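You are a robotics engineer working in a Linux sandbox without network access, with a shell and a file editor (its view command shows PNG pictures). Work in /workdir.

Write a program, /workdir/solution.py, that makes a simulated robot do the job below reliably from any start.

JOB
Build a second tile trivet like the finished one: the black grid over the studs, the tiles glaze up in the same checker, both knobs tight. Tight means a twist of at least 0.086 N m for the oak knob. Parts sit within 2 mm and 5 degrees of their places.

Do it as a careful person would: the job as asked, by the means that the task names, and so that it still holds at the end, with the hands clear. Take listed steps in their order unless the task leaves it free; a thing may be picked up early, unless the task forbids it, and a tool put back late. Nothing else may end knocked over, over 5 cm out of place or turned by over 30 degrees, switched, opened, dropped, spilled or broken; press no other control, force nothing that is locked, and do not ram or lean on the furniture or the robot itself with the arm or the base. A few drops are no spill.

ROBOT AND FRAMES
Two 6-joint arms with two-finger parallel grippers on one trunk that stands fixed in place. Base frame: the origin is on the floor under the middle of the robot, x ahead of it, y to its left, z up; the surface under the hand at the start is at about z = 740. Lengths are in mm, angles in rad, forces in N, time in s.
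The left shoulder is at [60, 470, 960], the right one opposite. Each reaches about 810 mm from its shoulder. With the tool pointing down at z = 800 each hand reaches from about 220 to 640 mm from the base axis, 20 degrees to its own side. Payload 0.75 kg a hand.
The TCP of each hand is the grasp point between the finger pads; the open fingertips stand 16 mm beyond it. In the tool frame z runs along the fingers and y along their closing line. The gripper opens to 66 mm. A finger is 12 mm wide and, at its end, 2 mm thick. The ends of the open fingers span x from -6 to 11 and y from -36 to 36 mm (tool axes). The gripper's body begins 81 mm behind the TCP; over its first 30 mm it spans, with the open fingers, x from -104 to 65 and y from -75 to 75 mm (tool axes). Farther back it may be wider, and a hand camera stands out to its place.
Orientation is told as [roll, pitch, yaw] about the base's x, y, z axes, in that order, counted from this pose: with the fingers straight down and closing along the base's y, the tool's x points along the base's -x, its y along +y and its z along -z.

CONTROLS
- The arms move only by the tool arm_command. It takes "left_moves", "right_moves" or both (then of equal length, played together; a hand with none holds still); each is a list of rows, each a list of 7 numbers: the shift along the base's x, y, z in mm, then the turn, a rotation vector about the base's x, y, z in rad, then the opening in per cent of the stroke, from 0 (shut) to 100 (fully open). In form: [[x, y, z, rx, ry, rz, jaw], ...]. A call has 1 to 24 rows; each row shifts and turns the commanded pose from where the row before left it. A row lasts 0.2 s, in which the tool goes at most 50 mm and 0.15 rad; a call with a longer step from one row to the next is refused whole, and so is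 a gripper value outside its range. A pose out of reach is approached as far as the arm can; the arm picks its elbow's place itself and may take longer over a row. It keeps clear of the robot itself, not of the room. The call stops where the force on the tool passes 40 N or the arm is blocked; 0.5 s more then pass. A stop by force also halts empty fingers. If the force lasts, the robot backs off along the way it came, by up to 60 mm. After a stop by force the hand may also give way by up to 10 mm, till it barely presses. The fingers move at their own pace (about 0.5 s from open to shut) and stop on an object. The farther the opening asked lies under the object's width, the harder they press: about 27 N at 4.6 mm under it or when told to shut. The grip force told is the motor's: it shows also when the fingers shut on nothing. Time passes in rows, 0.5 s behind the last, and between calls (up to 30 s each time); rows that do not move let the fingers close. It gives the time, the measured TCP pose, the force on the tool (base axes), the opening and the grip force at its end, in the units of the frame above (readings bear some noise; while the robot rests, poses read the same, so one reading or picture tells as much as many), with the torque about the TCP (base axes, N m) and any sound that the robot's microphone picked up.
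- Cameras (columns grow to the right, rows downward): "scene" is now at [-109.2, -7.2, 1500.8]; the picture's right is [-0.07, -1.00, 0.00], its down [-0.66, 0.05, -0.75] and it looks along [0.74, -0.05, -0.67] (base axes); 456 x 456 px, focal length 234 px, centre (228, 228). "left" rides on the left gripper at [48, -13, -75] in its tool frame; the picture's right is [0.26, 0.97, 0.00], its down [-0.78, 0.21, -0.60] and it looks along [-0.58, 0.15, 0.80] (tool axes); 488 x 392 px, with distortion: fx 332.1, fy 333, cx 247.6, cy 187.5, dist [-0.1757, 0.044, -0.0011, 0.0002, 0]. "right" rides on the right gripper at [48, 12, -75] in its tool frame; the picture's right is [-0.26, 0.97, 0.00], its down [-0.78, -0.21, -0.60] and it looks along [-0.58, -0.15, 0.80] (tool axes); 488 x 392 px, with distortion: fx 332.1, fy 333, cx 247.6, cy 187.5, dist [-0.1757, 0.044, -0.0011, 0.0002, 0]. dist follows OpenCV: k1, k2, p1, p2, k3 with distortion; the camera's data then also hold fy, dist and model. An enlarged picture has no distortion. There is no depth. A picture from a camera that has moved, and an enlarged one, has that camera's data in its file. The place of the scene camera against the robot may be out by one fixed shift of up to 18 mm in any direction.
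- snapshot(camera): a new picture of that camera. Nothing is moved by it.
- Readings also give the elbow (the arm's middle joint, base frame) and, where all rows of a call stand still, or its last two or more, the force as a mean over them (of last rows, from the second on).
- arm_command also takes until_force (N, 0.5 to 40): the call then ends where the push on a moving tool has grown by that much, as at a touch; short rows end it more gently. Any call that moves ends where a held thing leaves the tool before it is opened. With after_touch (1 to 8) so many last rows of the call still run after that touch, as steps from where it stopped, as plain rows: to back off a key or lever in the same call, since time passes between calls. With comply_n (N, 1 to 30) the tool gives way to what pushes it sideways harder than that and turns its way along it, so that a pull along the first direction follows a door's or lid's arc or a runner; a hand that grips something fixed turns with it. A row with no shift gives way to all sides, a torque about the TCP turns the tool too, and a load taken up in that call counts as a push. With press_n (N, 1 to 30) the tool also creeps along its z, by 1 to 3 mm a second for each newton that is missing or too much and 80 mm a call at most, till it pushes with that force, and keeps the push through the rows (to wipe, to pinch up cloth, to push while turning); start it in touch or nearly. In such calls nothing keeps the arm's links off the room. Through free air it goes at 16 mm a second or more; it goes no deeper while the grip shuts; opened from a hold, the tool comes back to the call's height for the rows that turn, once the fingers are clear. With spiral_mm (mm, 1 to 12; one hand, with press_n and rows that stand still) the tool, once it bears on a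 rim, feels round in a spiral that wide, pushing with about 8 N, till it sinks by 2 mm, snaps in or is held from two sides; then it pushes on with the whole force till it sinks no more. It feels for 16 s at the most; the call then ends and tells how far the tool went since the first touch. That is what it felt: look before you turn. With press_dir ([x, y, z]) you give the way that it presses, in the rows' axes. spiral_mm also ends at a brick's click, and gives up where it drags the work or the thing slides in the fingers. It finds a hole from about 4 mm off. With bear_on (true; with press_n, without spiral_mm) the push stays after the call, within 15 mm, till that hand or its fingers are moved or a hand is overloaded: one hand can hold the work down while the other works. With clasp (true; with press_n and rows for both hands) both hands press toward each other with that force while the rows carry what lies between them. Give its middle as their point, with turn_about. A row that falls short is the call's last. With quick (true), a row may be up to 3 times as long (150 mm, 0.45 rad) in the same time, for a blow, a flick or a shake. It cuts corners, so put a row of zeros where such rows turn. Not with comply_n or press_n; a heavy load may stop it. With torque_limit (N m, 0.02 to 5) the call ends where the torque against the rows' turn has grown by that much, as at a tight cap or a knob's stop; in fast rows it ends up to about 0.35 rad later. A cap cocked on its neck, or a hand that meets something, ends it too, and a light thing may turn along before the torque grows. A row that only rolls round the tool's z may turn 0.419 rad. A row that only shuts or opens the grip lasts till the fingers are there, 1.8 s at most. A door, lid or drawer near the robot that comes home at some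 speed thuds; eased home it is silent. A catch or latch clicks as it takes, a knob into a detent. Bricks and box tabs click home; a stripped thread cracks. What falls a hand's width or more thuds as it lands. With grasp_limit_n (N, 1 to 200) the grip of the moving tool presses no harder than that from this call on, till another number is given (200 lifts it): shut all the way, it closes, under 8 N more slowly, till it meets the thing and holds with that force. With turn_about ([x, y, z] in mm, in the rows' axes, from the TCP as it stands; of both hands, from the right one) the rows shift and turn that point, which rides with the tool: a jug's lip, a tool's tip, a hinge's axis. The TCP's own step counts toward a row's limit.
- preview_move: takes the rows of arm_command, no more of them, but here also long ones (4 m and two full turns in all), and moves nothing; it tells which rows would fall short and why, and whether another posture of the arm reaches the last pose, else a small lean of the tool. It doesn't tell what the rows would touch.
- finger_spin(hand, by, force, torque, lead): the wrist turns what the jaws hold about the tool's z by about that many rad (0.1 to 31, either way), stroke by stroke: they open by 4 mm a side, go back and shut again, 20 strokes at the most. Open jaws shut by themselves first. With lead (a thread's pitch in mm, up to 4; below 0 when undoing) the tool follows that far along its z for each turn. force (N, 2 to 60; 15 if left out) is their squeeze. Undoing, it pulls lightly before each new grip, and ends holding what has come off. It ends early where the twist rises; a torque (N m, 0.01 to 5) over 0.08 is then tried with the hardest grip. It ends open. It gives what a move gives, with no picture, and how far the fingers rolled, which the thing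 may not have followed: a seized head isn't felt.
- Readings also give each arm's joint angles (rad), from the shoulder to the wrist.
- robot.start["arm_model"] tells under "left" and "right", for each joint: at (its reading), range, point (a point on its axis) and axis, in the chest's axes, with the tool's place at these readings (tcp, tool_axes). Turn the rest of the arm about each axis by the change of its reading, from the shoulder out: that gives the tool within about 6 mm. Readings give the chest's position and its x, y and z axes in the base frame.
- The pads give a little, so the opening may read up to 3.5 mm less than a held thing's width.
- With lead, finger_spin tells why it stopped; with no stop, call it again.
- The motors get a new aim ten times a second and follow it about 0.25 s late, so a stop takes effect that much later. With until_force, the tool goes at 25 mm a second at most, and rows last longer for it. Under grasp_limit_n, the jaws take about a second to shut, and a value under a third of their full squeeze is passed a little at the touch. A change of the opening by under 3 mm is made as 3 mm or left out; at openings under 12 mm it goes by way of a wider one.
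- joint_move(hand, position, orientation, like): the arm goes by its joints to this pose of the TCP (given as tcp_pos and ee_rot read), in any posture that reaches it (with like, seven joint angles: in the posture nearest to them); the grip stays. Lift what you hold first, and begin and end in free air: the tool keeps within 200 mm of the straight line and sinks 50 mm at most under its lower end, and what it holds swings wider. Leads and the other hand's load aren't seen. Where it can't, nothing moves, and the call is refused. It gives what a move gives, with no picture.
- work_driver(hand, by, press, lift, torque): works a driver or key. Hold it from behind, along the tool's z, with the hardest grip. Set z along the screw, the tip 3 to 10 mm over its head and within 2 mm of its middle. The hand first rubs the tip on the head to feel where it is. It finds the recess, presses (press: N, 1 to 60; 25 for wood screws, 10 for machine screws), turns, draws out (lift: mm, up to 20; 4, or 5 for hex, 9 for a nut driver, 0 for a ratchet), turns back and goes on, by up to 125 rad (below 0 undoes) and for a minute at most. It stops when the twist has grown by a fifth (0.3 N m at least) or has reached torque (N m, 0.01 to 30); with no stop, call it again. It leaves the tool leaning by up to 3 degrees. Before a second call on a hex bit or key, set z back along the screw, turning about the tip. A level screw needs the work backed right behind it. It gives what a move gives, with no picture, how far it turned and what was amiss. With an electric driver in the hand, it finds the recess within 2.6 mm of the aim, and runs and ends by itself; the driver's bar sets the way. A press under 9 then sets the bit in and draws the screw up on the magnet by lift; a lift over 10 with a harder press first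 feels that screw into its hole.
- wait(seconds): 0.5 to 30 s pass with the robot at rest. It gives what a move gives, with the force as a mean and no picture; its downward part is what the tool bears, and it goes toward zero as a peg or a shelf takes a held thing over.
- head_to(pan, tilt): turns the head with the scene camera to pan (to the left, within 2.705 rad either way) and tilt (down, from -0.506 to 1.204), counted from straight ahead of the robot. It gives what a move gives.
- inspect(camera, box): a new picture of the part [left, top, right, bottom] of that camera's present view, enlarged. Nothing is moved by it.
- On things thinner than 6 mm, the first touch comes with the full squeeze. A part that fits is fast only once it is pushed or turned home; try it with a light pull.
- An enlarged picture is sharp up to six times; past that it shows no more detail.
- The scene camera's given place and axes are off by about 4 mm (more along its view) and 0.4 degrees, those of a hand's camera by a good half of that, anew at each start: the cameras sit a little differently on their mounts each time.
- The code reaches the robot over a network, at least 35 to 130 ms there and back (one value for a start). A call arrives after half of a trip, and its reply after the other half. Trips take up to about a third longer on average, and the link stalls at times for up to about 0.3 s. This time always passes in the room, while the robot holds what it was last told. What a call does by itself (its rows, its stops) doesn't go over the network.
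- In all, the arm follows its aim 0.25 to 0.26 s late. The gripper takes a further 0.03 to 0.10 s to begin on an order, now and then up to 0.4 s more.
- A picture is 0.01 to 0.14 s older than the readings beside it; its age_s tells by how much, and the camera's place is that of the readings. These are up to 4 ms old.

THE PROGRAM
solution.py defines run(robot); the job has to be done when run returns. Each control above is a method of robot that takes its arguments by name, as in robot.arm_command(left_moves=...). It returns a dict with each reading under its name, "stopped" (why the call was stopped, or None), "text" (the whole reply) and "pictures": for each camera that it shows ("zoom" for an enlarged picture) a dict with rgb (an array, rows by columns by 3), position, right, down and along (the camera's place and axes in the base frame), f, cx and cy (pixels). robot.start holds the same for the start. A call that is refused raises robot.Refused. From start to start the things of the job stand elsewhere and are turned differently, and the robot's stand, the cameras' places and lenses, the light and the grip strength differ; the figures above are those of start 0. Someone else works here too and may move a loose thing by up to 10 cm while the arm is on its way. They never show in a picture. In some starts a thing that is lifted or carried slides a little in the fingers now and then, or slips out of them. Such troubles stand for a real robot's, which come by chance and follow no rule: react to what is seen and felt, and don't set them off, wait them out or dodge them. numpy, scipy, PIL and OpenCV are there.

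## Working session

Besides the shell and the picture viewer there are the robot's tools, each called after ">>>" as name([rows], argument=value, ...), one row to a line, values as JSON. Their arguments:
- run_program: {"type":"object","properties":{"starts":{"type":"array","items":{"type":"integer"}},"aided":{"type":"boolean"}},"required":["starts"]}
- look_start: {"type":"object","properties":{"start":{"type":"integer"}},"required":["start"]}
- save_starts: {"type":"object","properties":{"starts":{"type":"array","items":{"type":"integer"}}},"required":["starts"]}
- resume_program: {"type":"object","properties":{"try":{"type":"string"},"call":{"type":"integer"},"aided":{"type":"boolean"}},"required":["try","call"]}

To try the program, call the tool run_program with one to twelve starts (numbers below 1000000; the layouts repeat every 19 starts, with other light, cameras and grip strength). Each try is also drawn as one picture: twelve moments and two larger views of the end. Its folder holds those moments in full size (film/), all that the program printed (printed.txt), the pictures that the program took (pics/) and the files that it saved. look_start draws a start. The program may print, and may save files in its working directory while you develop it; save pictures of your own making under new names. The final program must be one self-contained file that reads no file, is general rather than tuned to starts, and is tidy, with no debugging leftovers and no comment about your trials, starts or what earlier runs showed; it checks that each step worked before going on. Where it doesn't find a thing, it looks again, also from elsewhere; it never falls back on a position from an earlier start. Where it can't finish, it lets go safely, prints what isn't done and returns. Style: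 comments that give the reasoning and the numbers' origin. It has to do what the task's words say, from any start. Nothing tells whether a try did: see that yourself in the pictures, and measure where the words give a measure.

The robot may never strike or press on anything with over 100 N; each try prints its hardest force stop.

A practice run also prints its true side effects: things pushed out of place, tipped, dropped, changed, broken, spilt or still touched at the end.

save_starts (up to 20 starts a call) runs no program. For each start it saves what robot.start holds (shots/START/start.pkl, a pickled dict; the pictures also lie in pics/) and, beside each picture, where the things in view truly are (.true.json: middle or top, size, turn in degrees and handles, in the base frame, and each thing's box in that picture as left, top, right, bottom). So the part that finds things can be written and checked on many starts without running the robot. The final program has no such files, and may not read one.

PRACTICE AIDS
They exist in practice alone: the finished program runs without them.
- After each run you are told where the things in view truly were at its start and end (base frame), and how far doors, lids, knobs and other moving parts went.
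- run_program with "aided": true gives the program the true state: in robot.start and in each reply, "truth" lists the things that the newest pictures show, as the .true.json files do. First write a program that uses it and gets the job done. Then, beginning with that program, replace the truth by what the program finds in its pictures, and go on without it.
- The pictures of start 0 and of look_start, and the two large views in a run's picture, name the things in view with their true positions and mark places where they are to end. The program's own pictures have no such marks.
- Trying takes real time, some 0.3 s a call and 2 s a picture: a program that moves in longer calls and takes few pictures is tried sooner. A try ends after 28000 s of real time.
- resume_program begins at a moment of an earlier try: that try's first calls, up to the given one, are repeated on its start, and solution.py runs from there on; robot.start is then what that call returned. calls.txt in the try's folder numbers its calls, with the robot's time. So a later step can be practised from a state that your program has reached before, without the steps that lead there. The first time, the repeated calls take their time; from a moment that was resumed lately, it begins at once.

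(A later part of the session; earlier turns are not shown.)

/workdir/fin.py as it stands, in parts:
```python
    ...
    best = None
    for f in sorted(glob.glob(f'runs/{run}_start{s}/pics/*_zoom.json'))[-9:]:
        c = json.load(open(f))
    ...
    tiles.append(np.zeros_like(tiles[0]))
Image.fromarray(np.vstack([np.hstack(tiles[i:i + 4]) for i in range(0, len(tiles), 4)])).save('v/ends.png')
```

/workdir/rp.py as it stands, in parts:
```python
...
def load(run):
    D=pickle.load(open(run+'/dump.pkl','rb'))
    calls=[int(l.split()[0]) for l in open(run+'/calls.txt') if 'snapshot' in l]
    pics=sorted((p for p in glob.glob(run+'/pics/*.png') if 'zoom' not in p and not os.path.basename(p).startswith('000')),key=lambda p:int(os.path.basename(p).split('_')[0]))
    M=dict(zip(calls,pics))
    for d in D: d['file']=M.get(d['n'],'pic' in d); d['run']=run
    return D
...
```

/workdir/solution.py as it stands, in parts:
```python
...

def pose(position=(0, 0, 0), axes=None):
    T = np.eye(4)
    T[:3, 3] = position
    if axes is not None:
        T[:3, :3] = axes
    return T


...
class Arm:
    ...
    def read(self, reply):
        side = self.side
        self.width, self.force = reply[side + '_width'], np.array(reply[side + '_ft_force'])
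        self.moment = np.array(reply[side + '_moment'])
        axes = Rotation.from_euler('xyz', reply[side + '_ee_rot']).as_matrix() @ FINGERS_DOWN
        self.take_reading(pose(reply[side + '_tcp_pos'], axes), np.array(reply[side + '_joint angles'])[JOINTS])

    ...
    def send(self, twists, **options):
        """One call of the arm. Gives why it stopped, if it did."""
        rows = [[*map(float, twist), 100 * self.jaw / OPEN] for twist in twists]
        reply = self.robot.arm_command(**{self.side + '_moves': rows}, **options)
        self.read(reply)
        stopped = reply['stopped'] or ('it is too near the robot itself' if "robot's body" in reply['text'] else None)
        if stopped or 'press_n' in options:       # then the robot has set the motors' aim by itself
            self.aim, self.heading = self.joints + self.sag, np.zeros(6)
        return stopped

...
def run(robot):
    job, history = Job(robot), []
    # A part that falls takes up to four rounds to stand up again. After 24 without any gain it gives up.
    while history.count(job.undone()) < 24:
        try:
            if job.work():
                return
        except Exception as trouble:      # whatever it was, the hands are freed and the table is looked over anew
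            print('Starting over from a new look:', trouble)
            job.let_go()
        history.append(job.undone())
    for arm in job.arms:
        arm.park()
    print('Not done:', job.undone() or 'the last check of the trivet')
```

>>> run_program(starts=[140,141,142,143,144,145,146,147,148,149], aided=false)

```text
start 140: the program ran to its end; ended at 1156 s after 628 calls; force stops 0; side effects: none; picture: runs/050_start140/film.png
truly, at the start (base frame, mm): bare oak plinth middle [457.0, 83.0, 758.0], turned -173.0 degrees; black tile grid middle [396.0, -237.0, 764.0], turned -87.0 degrees; green tile middle [338.0, 424.0, 756.0], turned 169.0 degrees; cream tile middle [328.0, 275.0, 753.0], turned -13.0 degrees; green tile middle [360.0, 343.0, 756.0], turned 1.0 degrees; cream tile middle [447.0, 285.0, 756.0], turned -84.0 degrees; green tile middle [443.0, 433.0, 756.0], turned -89.0 degrees; cream tile middle [435.0, 352.0, 756.0], turned 51.0 degrees; green tile middle [519.0, 361.0, 756.0], turned -88.0 degrees; cream tile middle [543.0, 298.0, 756.0], turned 22.0 degrees; green tile middle [517.0, 435.0, 756.0], turned -86.0 degrees; oak knob middle [329.0, -372.0, 765.0], turned -87.0 degrees; oak knob middle [459.0, -402.0, 756.0], turned 90.0 degrees; tile board middle [445.0, 359.0, 744.0], turned -88.0 degrees; grid board middle [396.0, -237.0, 750.0], turned -87.0 degrees
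truly, at the end (base frame, mm): bare oak plinth middle [355.0, 51.0, 758.0], turned 92.0 degrees; black tile grid middle [355.0, 51.0, 762.0], turned 92.0 degrees; green tile middle [413.0, -3.0, 766.0], turned -178.0 degrees; cream tile middle [358.0, -5.0, 766.0], turned 92.0 degrees; green tile middle [302.0, -7.0, 766.0], turned -88.0 degrees; cream tile middle [353.0, 107.0, 766.0], turned -88.0 degrees; green tile middle [355.0, 51.0, 766.0], turned -88.0 degrees; cream tile middle [300.0, 49.0, 766.0], turned 2.0 degrees; green tile middle [409.0, 109.0, 766.0], turned -88.0 degrees; cream tile middle [411.0, 53.0, 766.0], turned -88.0 degrees; green tile middle [298.0, 105.0, 766.0], turned -88.0 degrees; oak knob middle [359.0, -56.0, 781.0], turned 152.0 degrees; oak knob middle [351.0, 158.0, 781.0], turned 150.0 degrees; tile board middle [445.0, 359.0, 744.0], turned -88.0 degrees; grid board middle [396.0, -237.0, 750.0], turned -87.0 degrees

start 141: the program ran to its end; ended at 1208 s after 692 calls; force stops 0; side effects: none; picture: runs/050_start141/film.png
truly, at the start (base frame, mm): bare oak plinth middle [446.0, 62.0, 758.0], turned 9.0 degrees; black tile grid middle [421.0, -251.0, 764.0], turned -89.0 degrees; green tile middle [370.0, 406.0, 756.0], turned 117.0 degrees; cream tile middle [381.0, 263.0, 756.0], turned -107.0 degrees; green tile middle [403.0, 337.0, 756.0], turned -78.0 degrees; cream tile middle [488.0, 276.0, 756.0], turned -77.0 degrees; green tile middle [464.0, 422.0, 756.0], turned -82.0 degrees; cream tile middle [476.0, 349.0, 756.0], turned -84.0 degrees; green tile middle [549.0, 361.0, 756.0], turned -81.0 degrees; cream tile middle [561.0, 288.0, 756.0], turned -83.0 degrees; green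 tile middle [537.0, 434.0, 756.0], turned -79.0 degrees; oak knob middle [296.0, -416.0, 756.0], turned -67.0 degrees; oak knob middle [466.0, -414.0, 756.0], turned 169.0 degrees; tile board middle [476.0, 349.0, 744.0], turned -81.0 degrees; blue t-shirt middle [648.0, 654.0, 784.0], its own corners (two of the hem, then the upper outer ends) [[759.0, 658.0, 743.0], [645.0, 655.0, 741.0], [748.0, 725.0, 741.0], [723.0, 595.0, 741.0]], the middle of its top edge [525.0, 686.0, 743.0], 12% lying open; grid board middle [421.0, -251.0, 750.0], turned -89.0 degrees
truly, at the end (base frame, mm): bare oak plinth middle [350.0, 39.0, 758.0], turned -88.0 degrees; black tile grid middle [350.0, 38.0, 762.0], turned 92.0 degrees; green tile middle [296.0, -20.0, 766.0], turned -88.0 degrees; cream tile middle [407.0, 40.0, 766.0], turned -88.0 degrees; green tile middle [405.0, 97.0, 766.0], turned -178.0 degrees; cream tile middle [295.0, 36.0, 766.0], turned 92.0 degrees; green tile middle [292.0, 92.0, 766.0], turned -88.0 degrees; cream tile middle [349.0, 94.0, 766.0], turned -88.0 degrees; green tile middle [409.0, -16.0, 766.0], turned -88.0 degrees; cream tile middle [353.0, -18.0, 766.0], turned -88.0 degrees; green tile middle [350.0, 38.0, 766.0], turned 2.0 degrees; oak knob middle [354.0, -68.0, 781.0], turned -171.0 degrees; oak knob middle [346.0, 146.0, 781.0], turned -158.0 degrees; tile board middle [476.0, 349.0, 744.0], turned -81.0 degrees; grid board middle [421.0, -251.0, 750.0], turned -89.0 degrees
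Starting over from a new look: a tile does not lie flat in its pocket
Starting over from a new look: the left arm stopped: stopped in row 6 (left hand): the held thing left the tool; the commanded pose is now the measured one
Starting over from a new look: the left arm stopped: stopped in row 11 (left hand): the held thing left the tool; the commanded pose is now the measured one

start 142: the program ran to its end; ended at 1151 s after 594 calls; force stops 0; side effects: none; picture: runs/050_start142/film.png
truly, at the start (base frame, mm): bare oak plinth middle [484.0, 72.0, 758.0], turned -86.0 degrees; black tile grid middle [386.0, -225.0, 764.0], turned -89.0 degrees; green tile middle [386.0, 435.0, 756.0], turned -98.0 degrees; cream tile middle [375.0, 288.0, 756.0], turned -93.0 degrees; green tile middle [381.0, 362.0, 756.0], turned -91.0 degrees; cream tile middle [449.0, 282.0, 756.0], turned -90.0 degrees; green tile middle [460.0, 430.0, 756.0], turned -95.0 degrees; cream tile middle [455.0, 356.0, 756.0], turned -97.0 degrees; green tile middle [528.0, 350.0, 756.0], turned -94.0 degrees; cream tile middle [592.0, 299.0, 747.0], turned -98.0 degrees; green tile middle [534.0, 424.0, 756.0], turned -92.0 degrees; oak knob middle [316.0, -359.0, 765.0], turned -89.0 degrees; oak knob middle [444.0, -422.0, 756.0], turned -172.0 degrees; grid board middle [386.0, -225.0, 750.0], turned -89.0 degrees; tile board middle [455.0, 356.0, 744.0], turned -94.0 degrees; finished tile trivet middle [732.0, 110.0, 769.0], turned -113.0 degrees
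truly, at the end (base frame, mm): bare oak plinth middle [366.0, 64.0, 758.0], turned -92.0 degrees; black tile grid middle [366.0, 64.0, 762.0], turned 88.0 degrees; green tile middle [420.0, 6.0, 766.0], turned 88.0 degrees; cream tile middle [423.0, 62.0, 766.0], turned 178.0 degrees; green tile middle [309.0, 9.0, 766.0], turned 178.0 degrees; cream tile middle [368.0, 120.0, 766.0], turned -91.0 degrees; green tile middle [424.0, 119.0, 766.0], turned -2.0 degrees; cream tile middle [310.0, 66.0, 766.0], turned 178.0 degrees; green tile middle [366.0, 63.0, 766.0], turned 88.0 degrees; cream tile middle [365.0, 7.0, 766.0], turned -91.0 degrees; green tile middle [312.0, 122.0, 766.0], turned 88.0 degrees; oak knob middle [363.0, -43.0, 781.0], turned -25.0 degrees; oak knob middle [369.0, 171.0, 781.0], turned -110.0 degrees; tile board middle [455.0, 356.0, 744.0], turned -94.0 degrees; grid board middle [386.0, -225.0, 750.0], turned -89.0 degrees

start 143: the program ran to its end; ended at 1454 s after 691 calls; force stops 0; side effects: none; picture: runs/050_start143/film.png
truly, at the start (base frame, mm): bare oak plinth middle [470.0, 74.0, 758.0], turned -2.0 degrees; black tile grid middle [416.0, -195.0, 764.0], turned -87.0 degrees; green tile middle [388.0, 436.0, 756.0], turned -100.0 degrees; cream tile middle [329.0, 298.0, 754.0], turned -82.0 degrees; green tile middle [381.0, 363.0, 756.0], turned -93.0 degrees; cream tile middle [447.0, 281.0, 756.0], turned -92.0 degrees; green tile middle [462.0, 429.0, 756.0], turned -97.0 degrees; cream tile middle [454.0, 355.0, 756.0], turned -99.0 degrees; green tile middle [528.0, 347.0, 756.0], turned -96.0 degrees; cream tile middle [561.0, 271.0, 755.0], turned 66.0 degrees; green tile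 middle [535.0, 421.0, 756.0], turned -94.0 degrees; oak knob middle [350.0, -330.0, 765.0], turned -87.0 degrees; oak knob middle [333.0, -422.0, 756.0], turned 35.0 degrees; grid board middle [416.0, -195.0, 750.0], turned -87.0 degrees; tile board middle [454.0, 355.0, 744.0], turned -96.0 degrees
truly, at the end (base frame, mm): bare oak plinth middle [356.0, 94.0, 758.0], turned -90.0 degrees; black tile grid middle [356.0, 94.0, 762.0], turned 90.0 degrees; green tile middle [413.0, 38.0, 766.0], turned 1.0 degrees; cream tile middle [413.0, 95.0, 766.0], turned 90.0 degrees; green tile middle [301.0, 38.0, 766.0], turned 180.0 degrees; cream tile middle [356.0, 150.0, 766.0], turned -89.0 degrees; green tile middle [300.0, 149.0, 766.0], turned -90.0 degrees; cream tile middle [301.0, 93.0, 766.0], turned -90.0 degrees; green tile middle [357.0, 94.0, 766.0], turned -90.0 degrees; cream tile middle [357.0, 38.0, 766.0], turned 91.0 degrees; green tile middle [413.0, 151.0, 766.0], turned -90.0 degrees; oak knob middle [355.0, 201.0, 781.0], turned 8.0 degrees; oak knob middle [357.0, -13.0, 781.0], turned 98.0 degrees; tile board middle [454.0, 355.0, 744.0], turned -96.0 degrees; grid board middle [416.0, -195.0, 750.0], turned -87.0 degrees
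Starting over from a new look: the fingertips are too low on a tile
Starting over from a new look: the left arm stopped: stopped in row 5 (left hand): the held thing left the tool; the commanded pose is now the measured one
Starting over from a new look: a part is not where it was

start 144: the program ran to its end; ended at 1055 s after 628 calls; force stops 0; side effects: none; picture: runs/050_start144/film.png
truly, at the start (base frame, mm): bare oak plinth middle [450.0, 77.0, 758.0], turned -93.0 degrees; black tile grid middle [408.0, -225.0, 764.0], turned -95.0 degrees; green tile middle [399.0, 441.0, 756.0], turned -100.0 degrees; cream tile middle [384.0, 294.0, 756.0], turned -95.0 degrees; green tile middle [391.0, 368.0, 756.0], turned -93.0 degrees; cream tile middle [458.0, 287.0, 756.0], turned -92.0 degrees; green tile middle [472.0, 434.0, 756.0], turned -97.0 degrees; cream tile middle [465.0, 360.0, 756.0], turned -99.0 degrees; green tile middle [539.0, 353.0, 756.0], turned -96.0 degrees; cream tile middle [531.0, 279.0, 756.0], turned -98.0 degrees; green tile middle [546.0, 427.0, 756.0], turned -94.0 degrees; oak knob middle [324.0, -351.0, 765.0], turned -95.0 degrees; oak knob middle [473.0, -412.0, 756.0], turned 170.0 degrees; tile board middle [465.0, 360.0, 744.0], turned -96.0 degrees; grid board middle [408.0, -225.0, 750.0], turned -95.0 degrees
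truly, at the end (base frame, mm): bare oak plinth middle [346.0, 77.0, 758.0], turned -90.0 degrees; black tile grid middle [347.0, 77.0, 762.0], turned 90.0 degrees; green tile middle [402.0, 21.0, 766.0], turned 90.0 degrees; cream tile middle [403.0, 77.0, 766.0], turned 179.0 degrees; green tile middle [291.0, 22.0, 766.0], turned 179.0 degrees; cream tile middle [347.0, 133.0, 766.0], turned -90.0 degrees; green tile middle [291.0, 134.0, 766.0], turned 180.0 degrees; cream tile middle [291.0, 77.0, 766.0], turned 180.0 degrees; green tile middle [347.0, 77.0, 766.0], turned -90.0 degrees; cream tile middle [346.0, 21.0, 766.0], turned 90.0 degrees; green tile middle [403.0, 133.0, 766.0], turned -91.0 degrees; oak knob middle [347.0, 184.0, 781.0], turned 88.0 degrees; oak knob middle [345.0, -30.0, 781.0], turned -130.0 degrees; tile board middle [465.0, 360.0, 744.0], turned -96.0 degrees; grid board middle [408.0, -225.0, 750.0], turned -95.0 degrees
Starting over from a new look: a part is not where it was

start 145: the program ran to its end; ended at 1135 s after 640 calls; force stops 0; side effects: none; picture: runs/050_start145/film.png
truly, at the start (base frame, mm): bare oak plinth middle [488.0, 83.0, 758.0], turned -13.0 degrees; black tile grid middle [446.0, -226.0, 764.0], turned -94.0 degrees; green tile middle [429.0, 437.0, 756.0], turned -99.0 degrees; cream tile middle [415.0, 290.0, 756.0], turned -94.0 degrees; green tile middle [422.0, 363.0, 756.0], turned -92.0 degrees; cream tile middle [489.0, 283.0, 756.0], turned -91.0 degrees; green tile middle [502.0, 430.0, 756.0], turned -96.0 degrees; cream tile middle [496.0, 357.0, 756.0], turned -98.0 degrees; green tile middle [569.0, 350.0, 756.0], turned -95.0 degrees; cream tile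 middle [563.0, 276.0, 756.0], turned -97.0 degrees; green tile middle [576.0, 424.0, 756.0], turned -93.0 degrees; oak knob middle [363.0, -352.0, 765.0], turned -94.0 degrees; oak knob middle [407.0, -424.0, 756.0], turned 93.0 degrees; tile board middle [496.0, 357.0, 744.0], turned -95.0 degrees; grid board middle [446.0, -226.0, 750.0], turned -94.0 degrees
truly, at the end (base frame, mm): bare oak plinth middle [405.0, 64.0, 758.0], turned -88.0 degrees; black tile grid middle [406.0, 63.0, 762.0], turned 92.0 degrees; green tile middle [406.0, 63.0, 766.0], turned -88.0 degrees; cream tile middle [404.0, 119.0, 766.0], turned -88.0 degrees; green tile middle [348.0, 118.0, 766.0], turned -178.0 degrees; cream tile middle [462.0, 65.0, 766.0], turned -88.0 degrees; green tile middle [460.0, 121.0, 766.0], turned 92.0 degrees; cream tile middle [350.0, 62.0, 766.0], turned -178.0 degrees; green tile middle [351.0, 5.0, 766.0], turned -88.0 degrees; cream tile middle [408.0, 7.0, 766.0], turned -88.0 degrees; green tile middle [464.0, 9.0, 766.0], turned -88.0 degrees; oak knob middle [409.0, -43.0, 781.0], turned -44.0 degrees; oak knob middle [402.0, 171.0, 781.0], turned 157.0 degrees; tile board middle [496.0, 357.0, 744.0], turned -95.0 degrees; grid board middle [446.0, -226.0, 750.0], turned -94.0 degrees

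start 146: the program ran to its end; ended at 1116 s after 647 calls; force stops 0; side effects: none; picture: runs/050_start146/film.png
truly, at the start (base frame, mm): bare oak plinth middle [437.0, 59.0, 758.0], turned 166.0 degrees; black tile grid middle [415.0, -240.0, 764.0], turned -90.0 degrees; green tile middle [376.0, 429.0, 756.0], turned -94.0 degrees; cream tile middle [376.0, 281.0, 756.0], turned -89.0 degrees; green tile middle [376.0, 355.0, 756.0], turned -87.0 degrees; cream tile middle [450.0, 281.0, 756.0], turned -86.0 degrees; green tile middle [450.0, 429.0, 756.0], turned -91.0 degrees; cream tile middle [450.0, 355.0, 756.0], turned -93.0 degrees; green tile middle [524.0, 355.0, 756.0], turned -90.0 degrees; cream tile middle [524.0, 281.0, 756.0], turned -92.0 degrees; green tile middle [524.0, 429.0, 756.0], turned -88.0 degrees; oak knob middle [342.0, -372.0, 765.0], turned -90.0 degrees; oak knob middle [359.0, -420.0, 756.0], turned 82.0 degrees; tile board middle [450.0, 355.0, 744.0], turned -90.0 degrees; grid board middle [415.0, -240.0, 750.0], turned -90.0 degrees
truly, at the end (base frame, mm): bare oak plinth middle [346.0, 57.0, 758.0], turned 92.0 degrees; black tile grid middle [347.0, 56.0, 762.0], turned 92.0 degrees; green tile middle [405.0, 2.0, 766.0], turned -88.0 degrees; cream tile middle [403.0, 58.0, 766.0], turned 93.0 degrees; green tile middle [293.0, -2.0, 766.0], turned -178.0 degrees; cream tile middle [345.0, 112.0, 766.0], turned -178.0 degrees; green tile middle [288.0, 110.0, 766.0], turned -178.0 degrees; cream tile middle [291.0, 54.0, 766.0], turned -178.0 degrees; green tile middle [347.0, 56.0, 766.0], turned -88.0 degrees; cream tile middle [349.0, 0.0, 766.0], turned -88.0 degrees; green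 tile middle [400.0, 114.0, 766.0], turned -178.0 degrees; oak knob middle [351.0, -50.0, 781.0], turned -18.0 degrees; oak knob middle [342.0, 164.0, 781.0], turned -77.0 degrees; tile board middle [450.0, 355.0, 744.0], turned -90.0 degrees; grid board middle [415.0, -240.0, 750.0], turned -90.0 degrees
Starting over from a new look: the right arm stopped: stopped in row 10 (right hand): the held thing left the tool; the commanded pose is now the measured one

start 147: the program ran to its end; ended at 1089 s after 581 calls; force stops 0; side effects: none; picture: runs/050_start147/film.png
truly, at the start (base frame, mm): bare oak plinth middle [438.0, 15.0, 758.0], turned 11.0 degrees; black tile grid middle [415.0, -290.0, 764.0], turned -90.0 degrees; green tile middle [384.0, 395.0, 756.0], turned -103.0 degrees; cream tile middle [362.0, 249.0, 756.0], turned -98.0 degrees; green tile middle [373.0, 322.0, 756.0], turned -96.0 degrees; cream tile middle [435.0, 238.0, 756.0], turned -95.0 degrees; green tile middle [457.0, 384.0, 756.0], turned -100.0 degrees; cream tile middle [446.0, 311.0, 756.0], turned -102.0 degrees; green tile middle [519.0, 300.0, 756.0], turned -99.0 degrees; cream tile middle [554.0, 228.0, 754.0], turned 141.0 degrees; green tile middle [530.0, 373.0, 756.0], turned -97.0 degrees; oak knob middle [298.0, -409.0, 756.0], turned 89.0 degrees; oak knob middle [441.0, -461.0, 756.0], turned -152.0 degrees; tile board middle [446.0, 311.0, 744.0], turned -99.0 degrees; grid board middle [415.0, -290.0, 750.0], turned -90.0 degrees
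truly, at the end (base frame, mm): bare oak plinth middle [364.0, 4.0, 758.0], turned -88.0 degrees; black tile grid middle [364.0, 4.0, 762.0], turned 92.0 degrees; green tile middle [310.0, -54.0, 766.0], turned -88.0 degrees; cream tile middle [309.0, 2.0, 766.0], turned -178.0 degrees; green tile middle [418.0, 61.0, 766.0], turned 92.0 degrees; cream tile middle [420.0, 5.0, 766.0], turned -88.0 degrees; green tile middle [306.0, 57.0, 766.0], turned -178.0 degrees; cream tile middle [363.0, 59.0, 766.0], turned -178.0 degrees; green tile middle [422.0, -51.0, 766.0], turned -88.0 degrees; cream tile middle [367.0, -53.0, 766.0], turned 92.0 degrees; green tile middle [365.0, 3.0, 766.0], turned -88.0 degrees; oak knob middle [367.0, -103.0, 781.0], turned 156.0 degrees; oak knob middle [361.0, 111.0, 781.0], turned -85.0 degrees; grid board middle [415.0, -290.0, 750.0], turned -90.0 degrees; tile board middle [446.0, 311.0, 744.0], turned -99.0 degrees

start 148: the program ran to its end; ended at 1270 s after 665 calls; force stops 0; side effects: none; picture: runs/050_start148/film.png
truly, at the start (base frame, mm): bare oak plinth middle [472.0, 26.0, 758.0], turned 0.0 degrees; black tile grid middle [483.0, -294.0, 764.0], turned -102.0 degrees; green tile middle [426.0, 329.0, 756.0], turned -94.0 degrees; cream tile middle [426.0, 181.0, 756.0], turned -89.0 degrees; green tile middle [426.0, 255.0, 756.0], turned -87.0 degrees; cream tile middle [500.0, 181.0, 756.0], turned -86.0 degrees; green tile middle [500.0, 329.0, 756.0], turned -91.0 degrees; cream tile middle [500.0, 255.0, 756.0], turned -93.0 degrees; green tile middle [574.0, 255.0, 756.0], turned -90.0 degrees; cream tile middle [574.0, 181.0, 756.0], turned -92.0 degrees; green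 tile middle [589.0, 325.0, 756.0], turned 39.0 degrees; oak knob middle [369.0, -524.0, 756.0], turned 155.0 degrees; oak knob middle [526.0, -439.0, 765.0], turned -102.0 degrees; tile board middle [500.0, 255.0, 744.0], turned -90.0 degrees; grid board middle [483.0, -294.0, 750.0], turned -102.0 degrees
truly, at the end (base frame, mm): bare oak plinth middle [404.0, 4.0, 758.0], turned -89.0 degrees; black tile grid middle [404.0, 5.0, 762.0], turned 91.0 degrees; green tile middle [405.0, 4.0, 766.0], turned -89.0 degrees; cream tile middle [403.0, 60.0, 766.0], turned -179.0 degrees; green tile middle [348.0, 60.0, 766.0], turned -179.0 degrees; cream tile middle [460.0, 5.0, 766.0], turned -89.0 degrees; green tile middle [460.0, 61.0, 766.0], turned -89.0 degrees; cream tile middle [348.0, 3.0, 766.0], turned -89.0 degrees; green tile middle [460.0, -51.0, 766.0], turned 1.0 degrees; cream tile middle [404.0, -52.0, 766.0], turned -179.0 degrees; green tile middle [349.0, -53.0, 766.0], turned 1.0 degrees; oak knob middle [402.0, 111.0, 781.0], turned -144.0 degrees; oak knob middle [405.0, -103.0, 781.0], turned -37.0 degrees; grid board middle [483.0, -294.0, 750.0], turned -102.0 degrees; tile board middle [500.0, 256.0, 744.0], turned -90.0 degrees
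Starting over from a new look: the right arm stopped: stopped in row 7 (right hand): the held thing left the tool; the commanded pose is now the measured one
Starting over from a new look: the left arm stopped: stopped in row 1 (left hand): the held thing left the tool; the commanded pose is now the measured one

start 149: the program ran to its end; ended at 1079 s after 603 calls; force stops 0; side effects: none; picture: runs/050_start149/film.png
truly, at the start (base frame, mm): bare oak plinth middle [437.0, 62.0, 758.0], turned -15.0 degrees; black tile grid middle [419.0, -247.0, 764.0], turned -79.0 degrees; green tile middle [386.0, 420.0, 756.0], turned -95.0 degrees; cream tile middle [357.0, 277.0, 756.0], turned 165.0 degrees; green tile middle [372.0, 353.0, 756.0], turned 22.0 degrees; cream tile middle [457.0, 270.0, 756.0], turned -87.0 degrees; green tile middle [460.0, 418.0, 756.0], turned -92.0 degrees; cream tile middle [458.0, 344.0, 756.0], turned -94.0 degrees; green tile middle [538.0, 349.0, 756.0], turned 130.0 degrees; cream tile middle [531.0, 269.0, 756.0], turned -93.0 degrees; green tile middle [534.0, 417.0, 756.0], turned -89.0 degrees; oak knob middle [373.0, -391.0, 765.0], turned -79.0 degrees; oak knob middle [497.0, -403.0, 756.0], turned -157.0 degrees; tile board middle [458.0, 344.0, 744.0], turned -91.0 degrees; grid board middle [419.0, -247.0, 750.0], turned -79.0 degrees
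truly, at the end (base frame, mm): bare oak plinth middle [346.0, 31.0, 758.0], turned -90.0 degrees; black tile grid middle [346.0, 31.0, 762.0], turned 91.0 degrees; green tile middle [403.0, -24.0, 766.0], turned -89.0 degrees; cream tile middle [346.0, -26.0, 766.0], turned -180.0 degrees; green tile middle [346.0, 31.0, 766.0], turned -89.0 degrees; cream tile middle [402.0, 31.0, 766.0], turned 1.0 degrees; green tile middle [290.0, 86.0, 766.0], turned -179.0 degrees; cream tile middle [345.0, 87.0, 766.0], turned -180.0 degrees; green tile middle [401.0, 87.0, 766.0], turned 91.0 degrees; cream tile middle [290.0, 31.0, 766.0], turned -179.0 degrees; green tile middle [290.0, -26.0, 766.0], turned -90.0 degrees; oak knob middle [346.0, -76.0, 781.0], turned -9.0 degrees; oak knob middle [345.0, 138.0, 781.0], turned -122.0 degrees; tile board middle [458.0, 344.0, 744.0], turned -91.0 degrees; grid board middle [419.0, -247.0, 750.0], turned -79.0 degrees
Starting over from a new look: the hand has come down on something
```

```bash
cd /workdir && md5sum solution.py runs/050_start140/solution.py && cat > fin2.py <<'EOF'
import sys, glob, json, os, re, numpy as np, cv2
run = sys.argv[1]
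tiles = []
for s, xy in (a.split(':') for a in sys.argv[2:]):
    x, y = map(float, xy.split(','))
    u, v = np.meshgrid(np.linspace(-150, 150, 390), np.linspace(-112, 112, 290))
    P = np.stack([x - v, y - u, np.full_like(u, 772)], -1)
    out = np.zeros(u.shape + (3,), np.uint8)
    for f in sorted(glob.glob(f'runs/{run}_start{s}/pics/*_zoom.json'), key=lambda f: int(os.path.basename(f).split('_')[0]))[-9:]:
        c = json.load(open(f)); im = cv2.imread(f[:-5] + '.png')
        d = P - c['position']; z = d @ c['along']
        a, b = np.float32(c['f'] * (d @ c['right']) / z + c['cx']), np.float32(c['f'] * (d @ c['down']) / z + c['cy'])
        ok = (a > 0) & (b > 0) & (a < im.shape[1] - 1) & (b < im.shape[0] - 1)
        out[ok] = cv2.remap(im, a, b, cv2.INTER_LINEAR)[ok]
    cv2.putText(out, s, (5, 20), 0, 0.7, (0, 0, 255), 2); tiles.append(out)
    t = ''.join({'wait': 'w', 'arm_command': 'a'}.get(l.split()[-1], '.') for l in open(f'runs/{run}_start{s}/calls.txt'))
    print(s, 'tightening steps', [len(m.group(0)) // 4 for m in re.finditer(r'(awww){2,}', t)], '| not done' * ('Not done' in open(f'runs/{run}_start{s}/printed.txt').read()))
while len(tiles) % 4: tiles.append(tiles[0] * 0)
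cv2.imwrite('v/ends.png', np.vstack([np.hstack(tiles[i:i + 4]) for i in range(0, len(tiles), 4)]))
EOF
python fin2.py 050 140:355,51 141:350,38 142:366,64 143:356,94 144:347,77 145:406,63 146:347,56 147:364,4 148:404,5 149:346,31; grep -n -i -E "open\(|pickle|truth|imwrite|\btrial|start [0-9]|earlier run|debug|TODO" solution.py; grep -n "print(" solution.py; grep -n "^import\|^from" solution.py; sed -n 1,22p solution.py
```

```text
2a606a5e7492da69dd9016250a89b220  solution.py
2a606a5e7492da69dd9016250a89b220  runs/050_start140/solution.py
140 tightening steps [2, 8] 
141 tightening steps [2, 3] 
142 tightening steps [2, 7] 
143 tightening steps [5] 
144 tightening steps [4, 2] 
145 tightening steps [2, 6] 
146 tightening steps [2, 3] 
147 tightening steps [2, 2] 
148 tightening steps [5, 3] 
149 tightening steps [2, 2] 
355:    """For each trial (a row of pixels), how well its edges part the shape from its surroundings."""
378:        trials = mean + random.standard_normal((500, 6)) @ width.T
379:        twists = (trials - mean) @ root.T
384:        best = trials[np.argsort(0.004 * dot(trials, trials) - score)[:30]]
2249:            print('Letting go where the hand is:', trouble)
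2266:            print('Starting over from a new look:', trouble)
2271:    print('Not done:', job.undone() or 'the last check of the trivet')
13:from collections import namedtuple
14:from functools import lru_cache
16:import cv2
17:import numpy as np
18:from scipy.spatial import ConvexHull
19:from scipy.spatial.transform import Rotation
"""Build a tile trivet like the finished one: the grid over the studs, nine tiles in its checker, two knobs tight.

The arms are soft and their readings are degrees off, while the parts fit within a millimetre. So:

- Parts are found by fitting their outlines to pictures. One Kalman filter takes in all fits, and learns the
  errors of the joints and cameras along with the places of the parts.
- The plinth is first drawn to where both arms reach all of it from above.
- Just before each fit, one picture places both the held part and the trivet. The last millimetre is left to
  the parts, which are slid home along each other's edges.
- The work goes in rounds. Each begins with a look over the whole table and does the next stage that is
  missing, so a part that has been moved or has fallen is found again, and stood up if need be.
"""
from collections import namedtuple
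from functools import lru_cache

import cv2
import numpy as np
from scipy.spatial import ConvexHull
from scipy.spatial.transform import Rotation

# ---------------------------------------------------------------- geometry
# Poses are 4x4 matrices in mm; a twist is [shift, rotation vector].
```

View /workdir/v/ends.png

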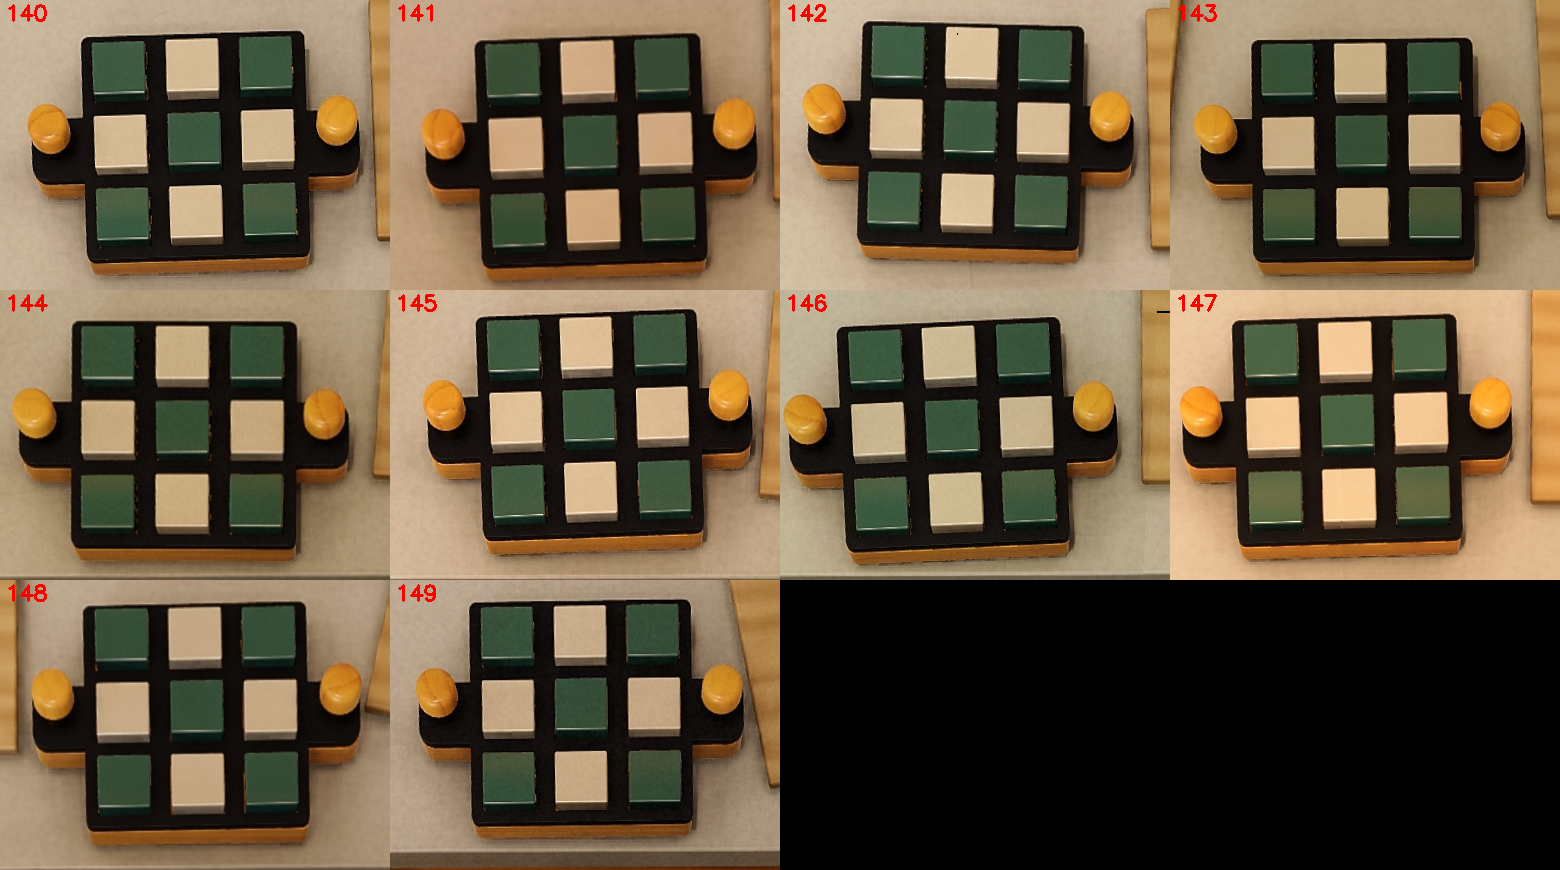

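```bash
cd /workdir && python - <<'EOF'
t=''.join({'wait':'w','arm_command':'a','snapshot':'S','inspect':'i','joint_move':'J'}.get(l.split()[-1],'.') for l in open('runs/050_start143/calls.txt'))
print(t[t.index('www')-20:])
EOF
grep -c "held thing left" runs/050_start14*/printed.txt; python -c "import solution; print(solution.run)"
```

```text
JaaSaSaaaaaSaSaaaSaawwwaaaaawwwaaaawwwaaaawwwaaaaaawwwaaaawwwaaaawwwaaaawwwaaaawwwaaaawwwaaaaaawwwaaaaawwwaaSaJiiiiiiiiiaSaSaaaaaSaSaaaaaaaSaawwwaaaaaaaawwwaaaaaaawwwaaaawwwaaaaaawwwaaaawwwaaaaaawwwaaaawwwaaaaaawwwaaaawwwaaaawwwaaaaawwwawwwawwwawwwawwwaaSaJiiiiiiiii
runs/050_start140/printed.txt:0
runs/050_start141/printed.txt:2
runs/050_start142/printed.txt:0
runs/050_start143/printed.txt:1
runs/050_start144/printed.txt:0
runs/050_start145/printed.txt:0
runs/050_start146/printed.txt:1
runs/050_start147/printed.txt:0
runs/050_start148/printed.txt:2
runs/050_start149/printed.txt:0
<function run at 0x7f0c39b76160>
```

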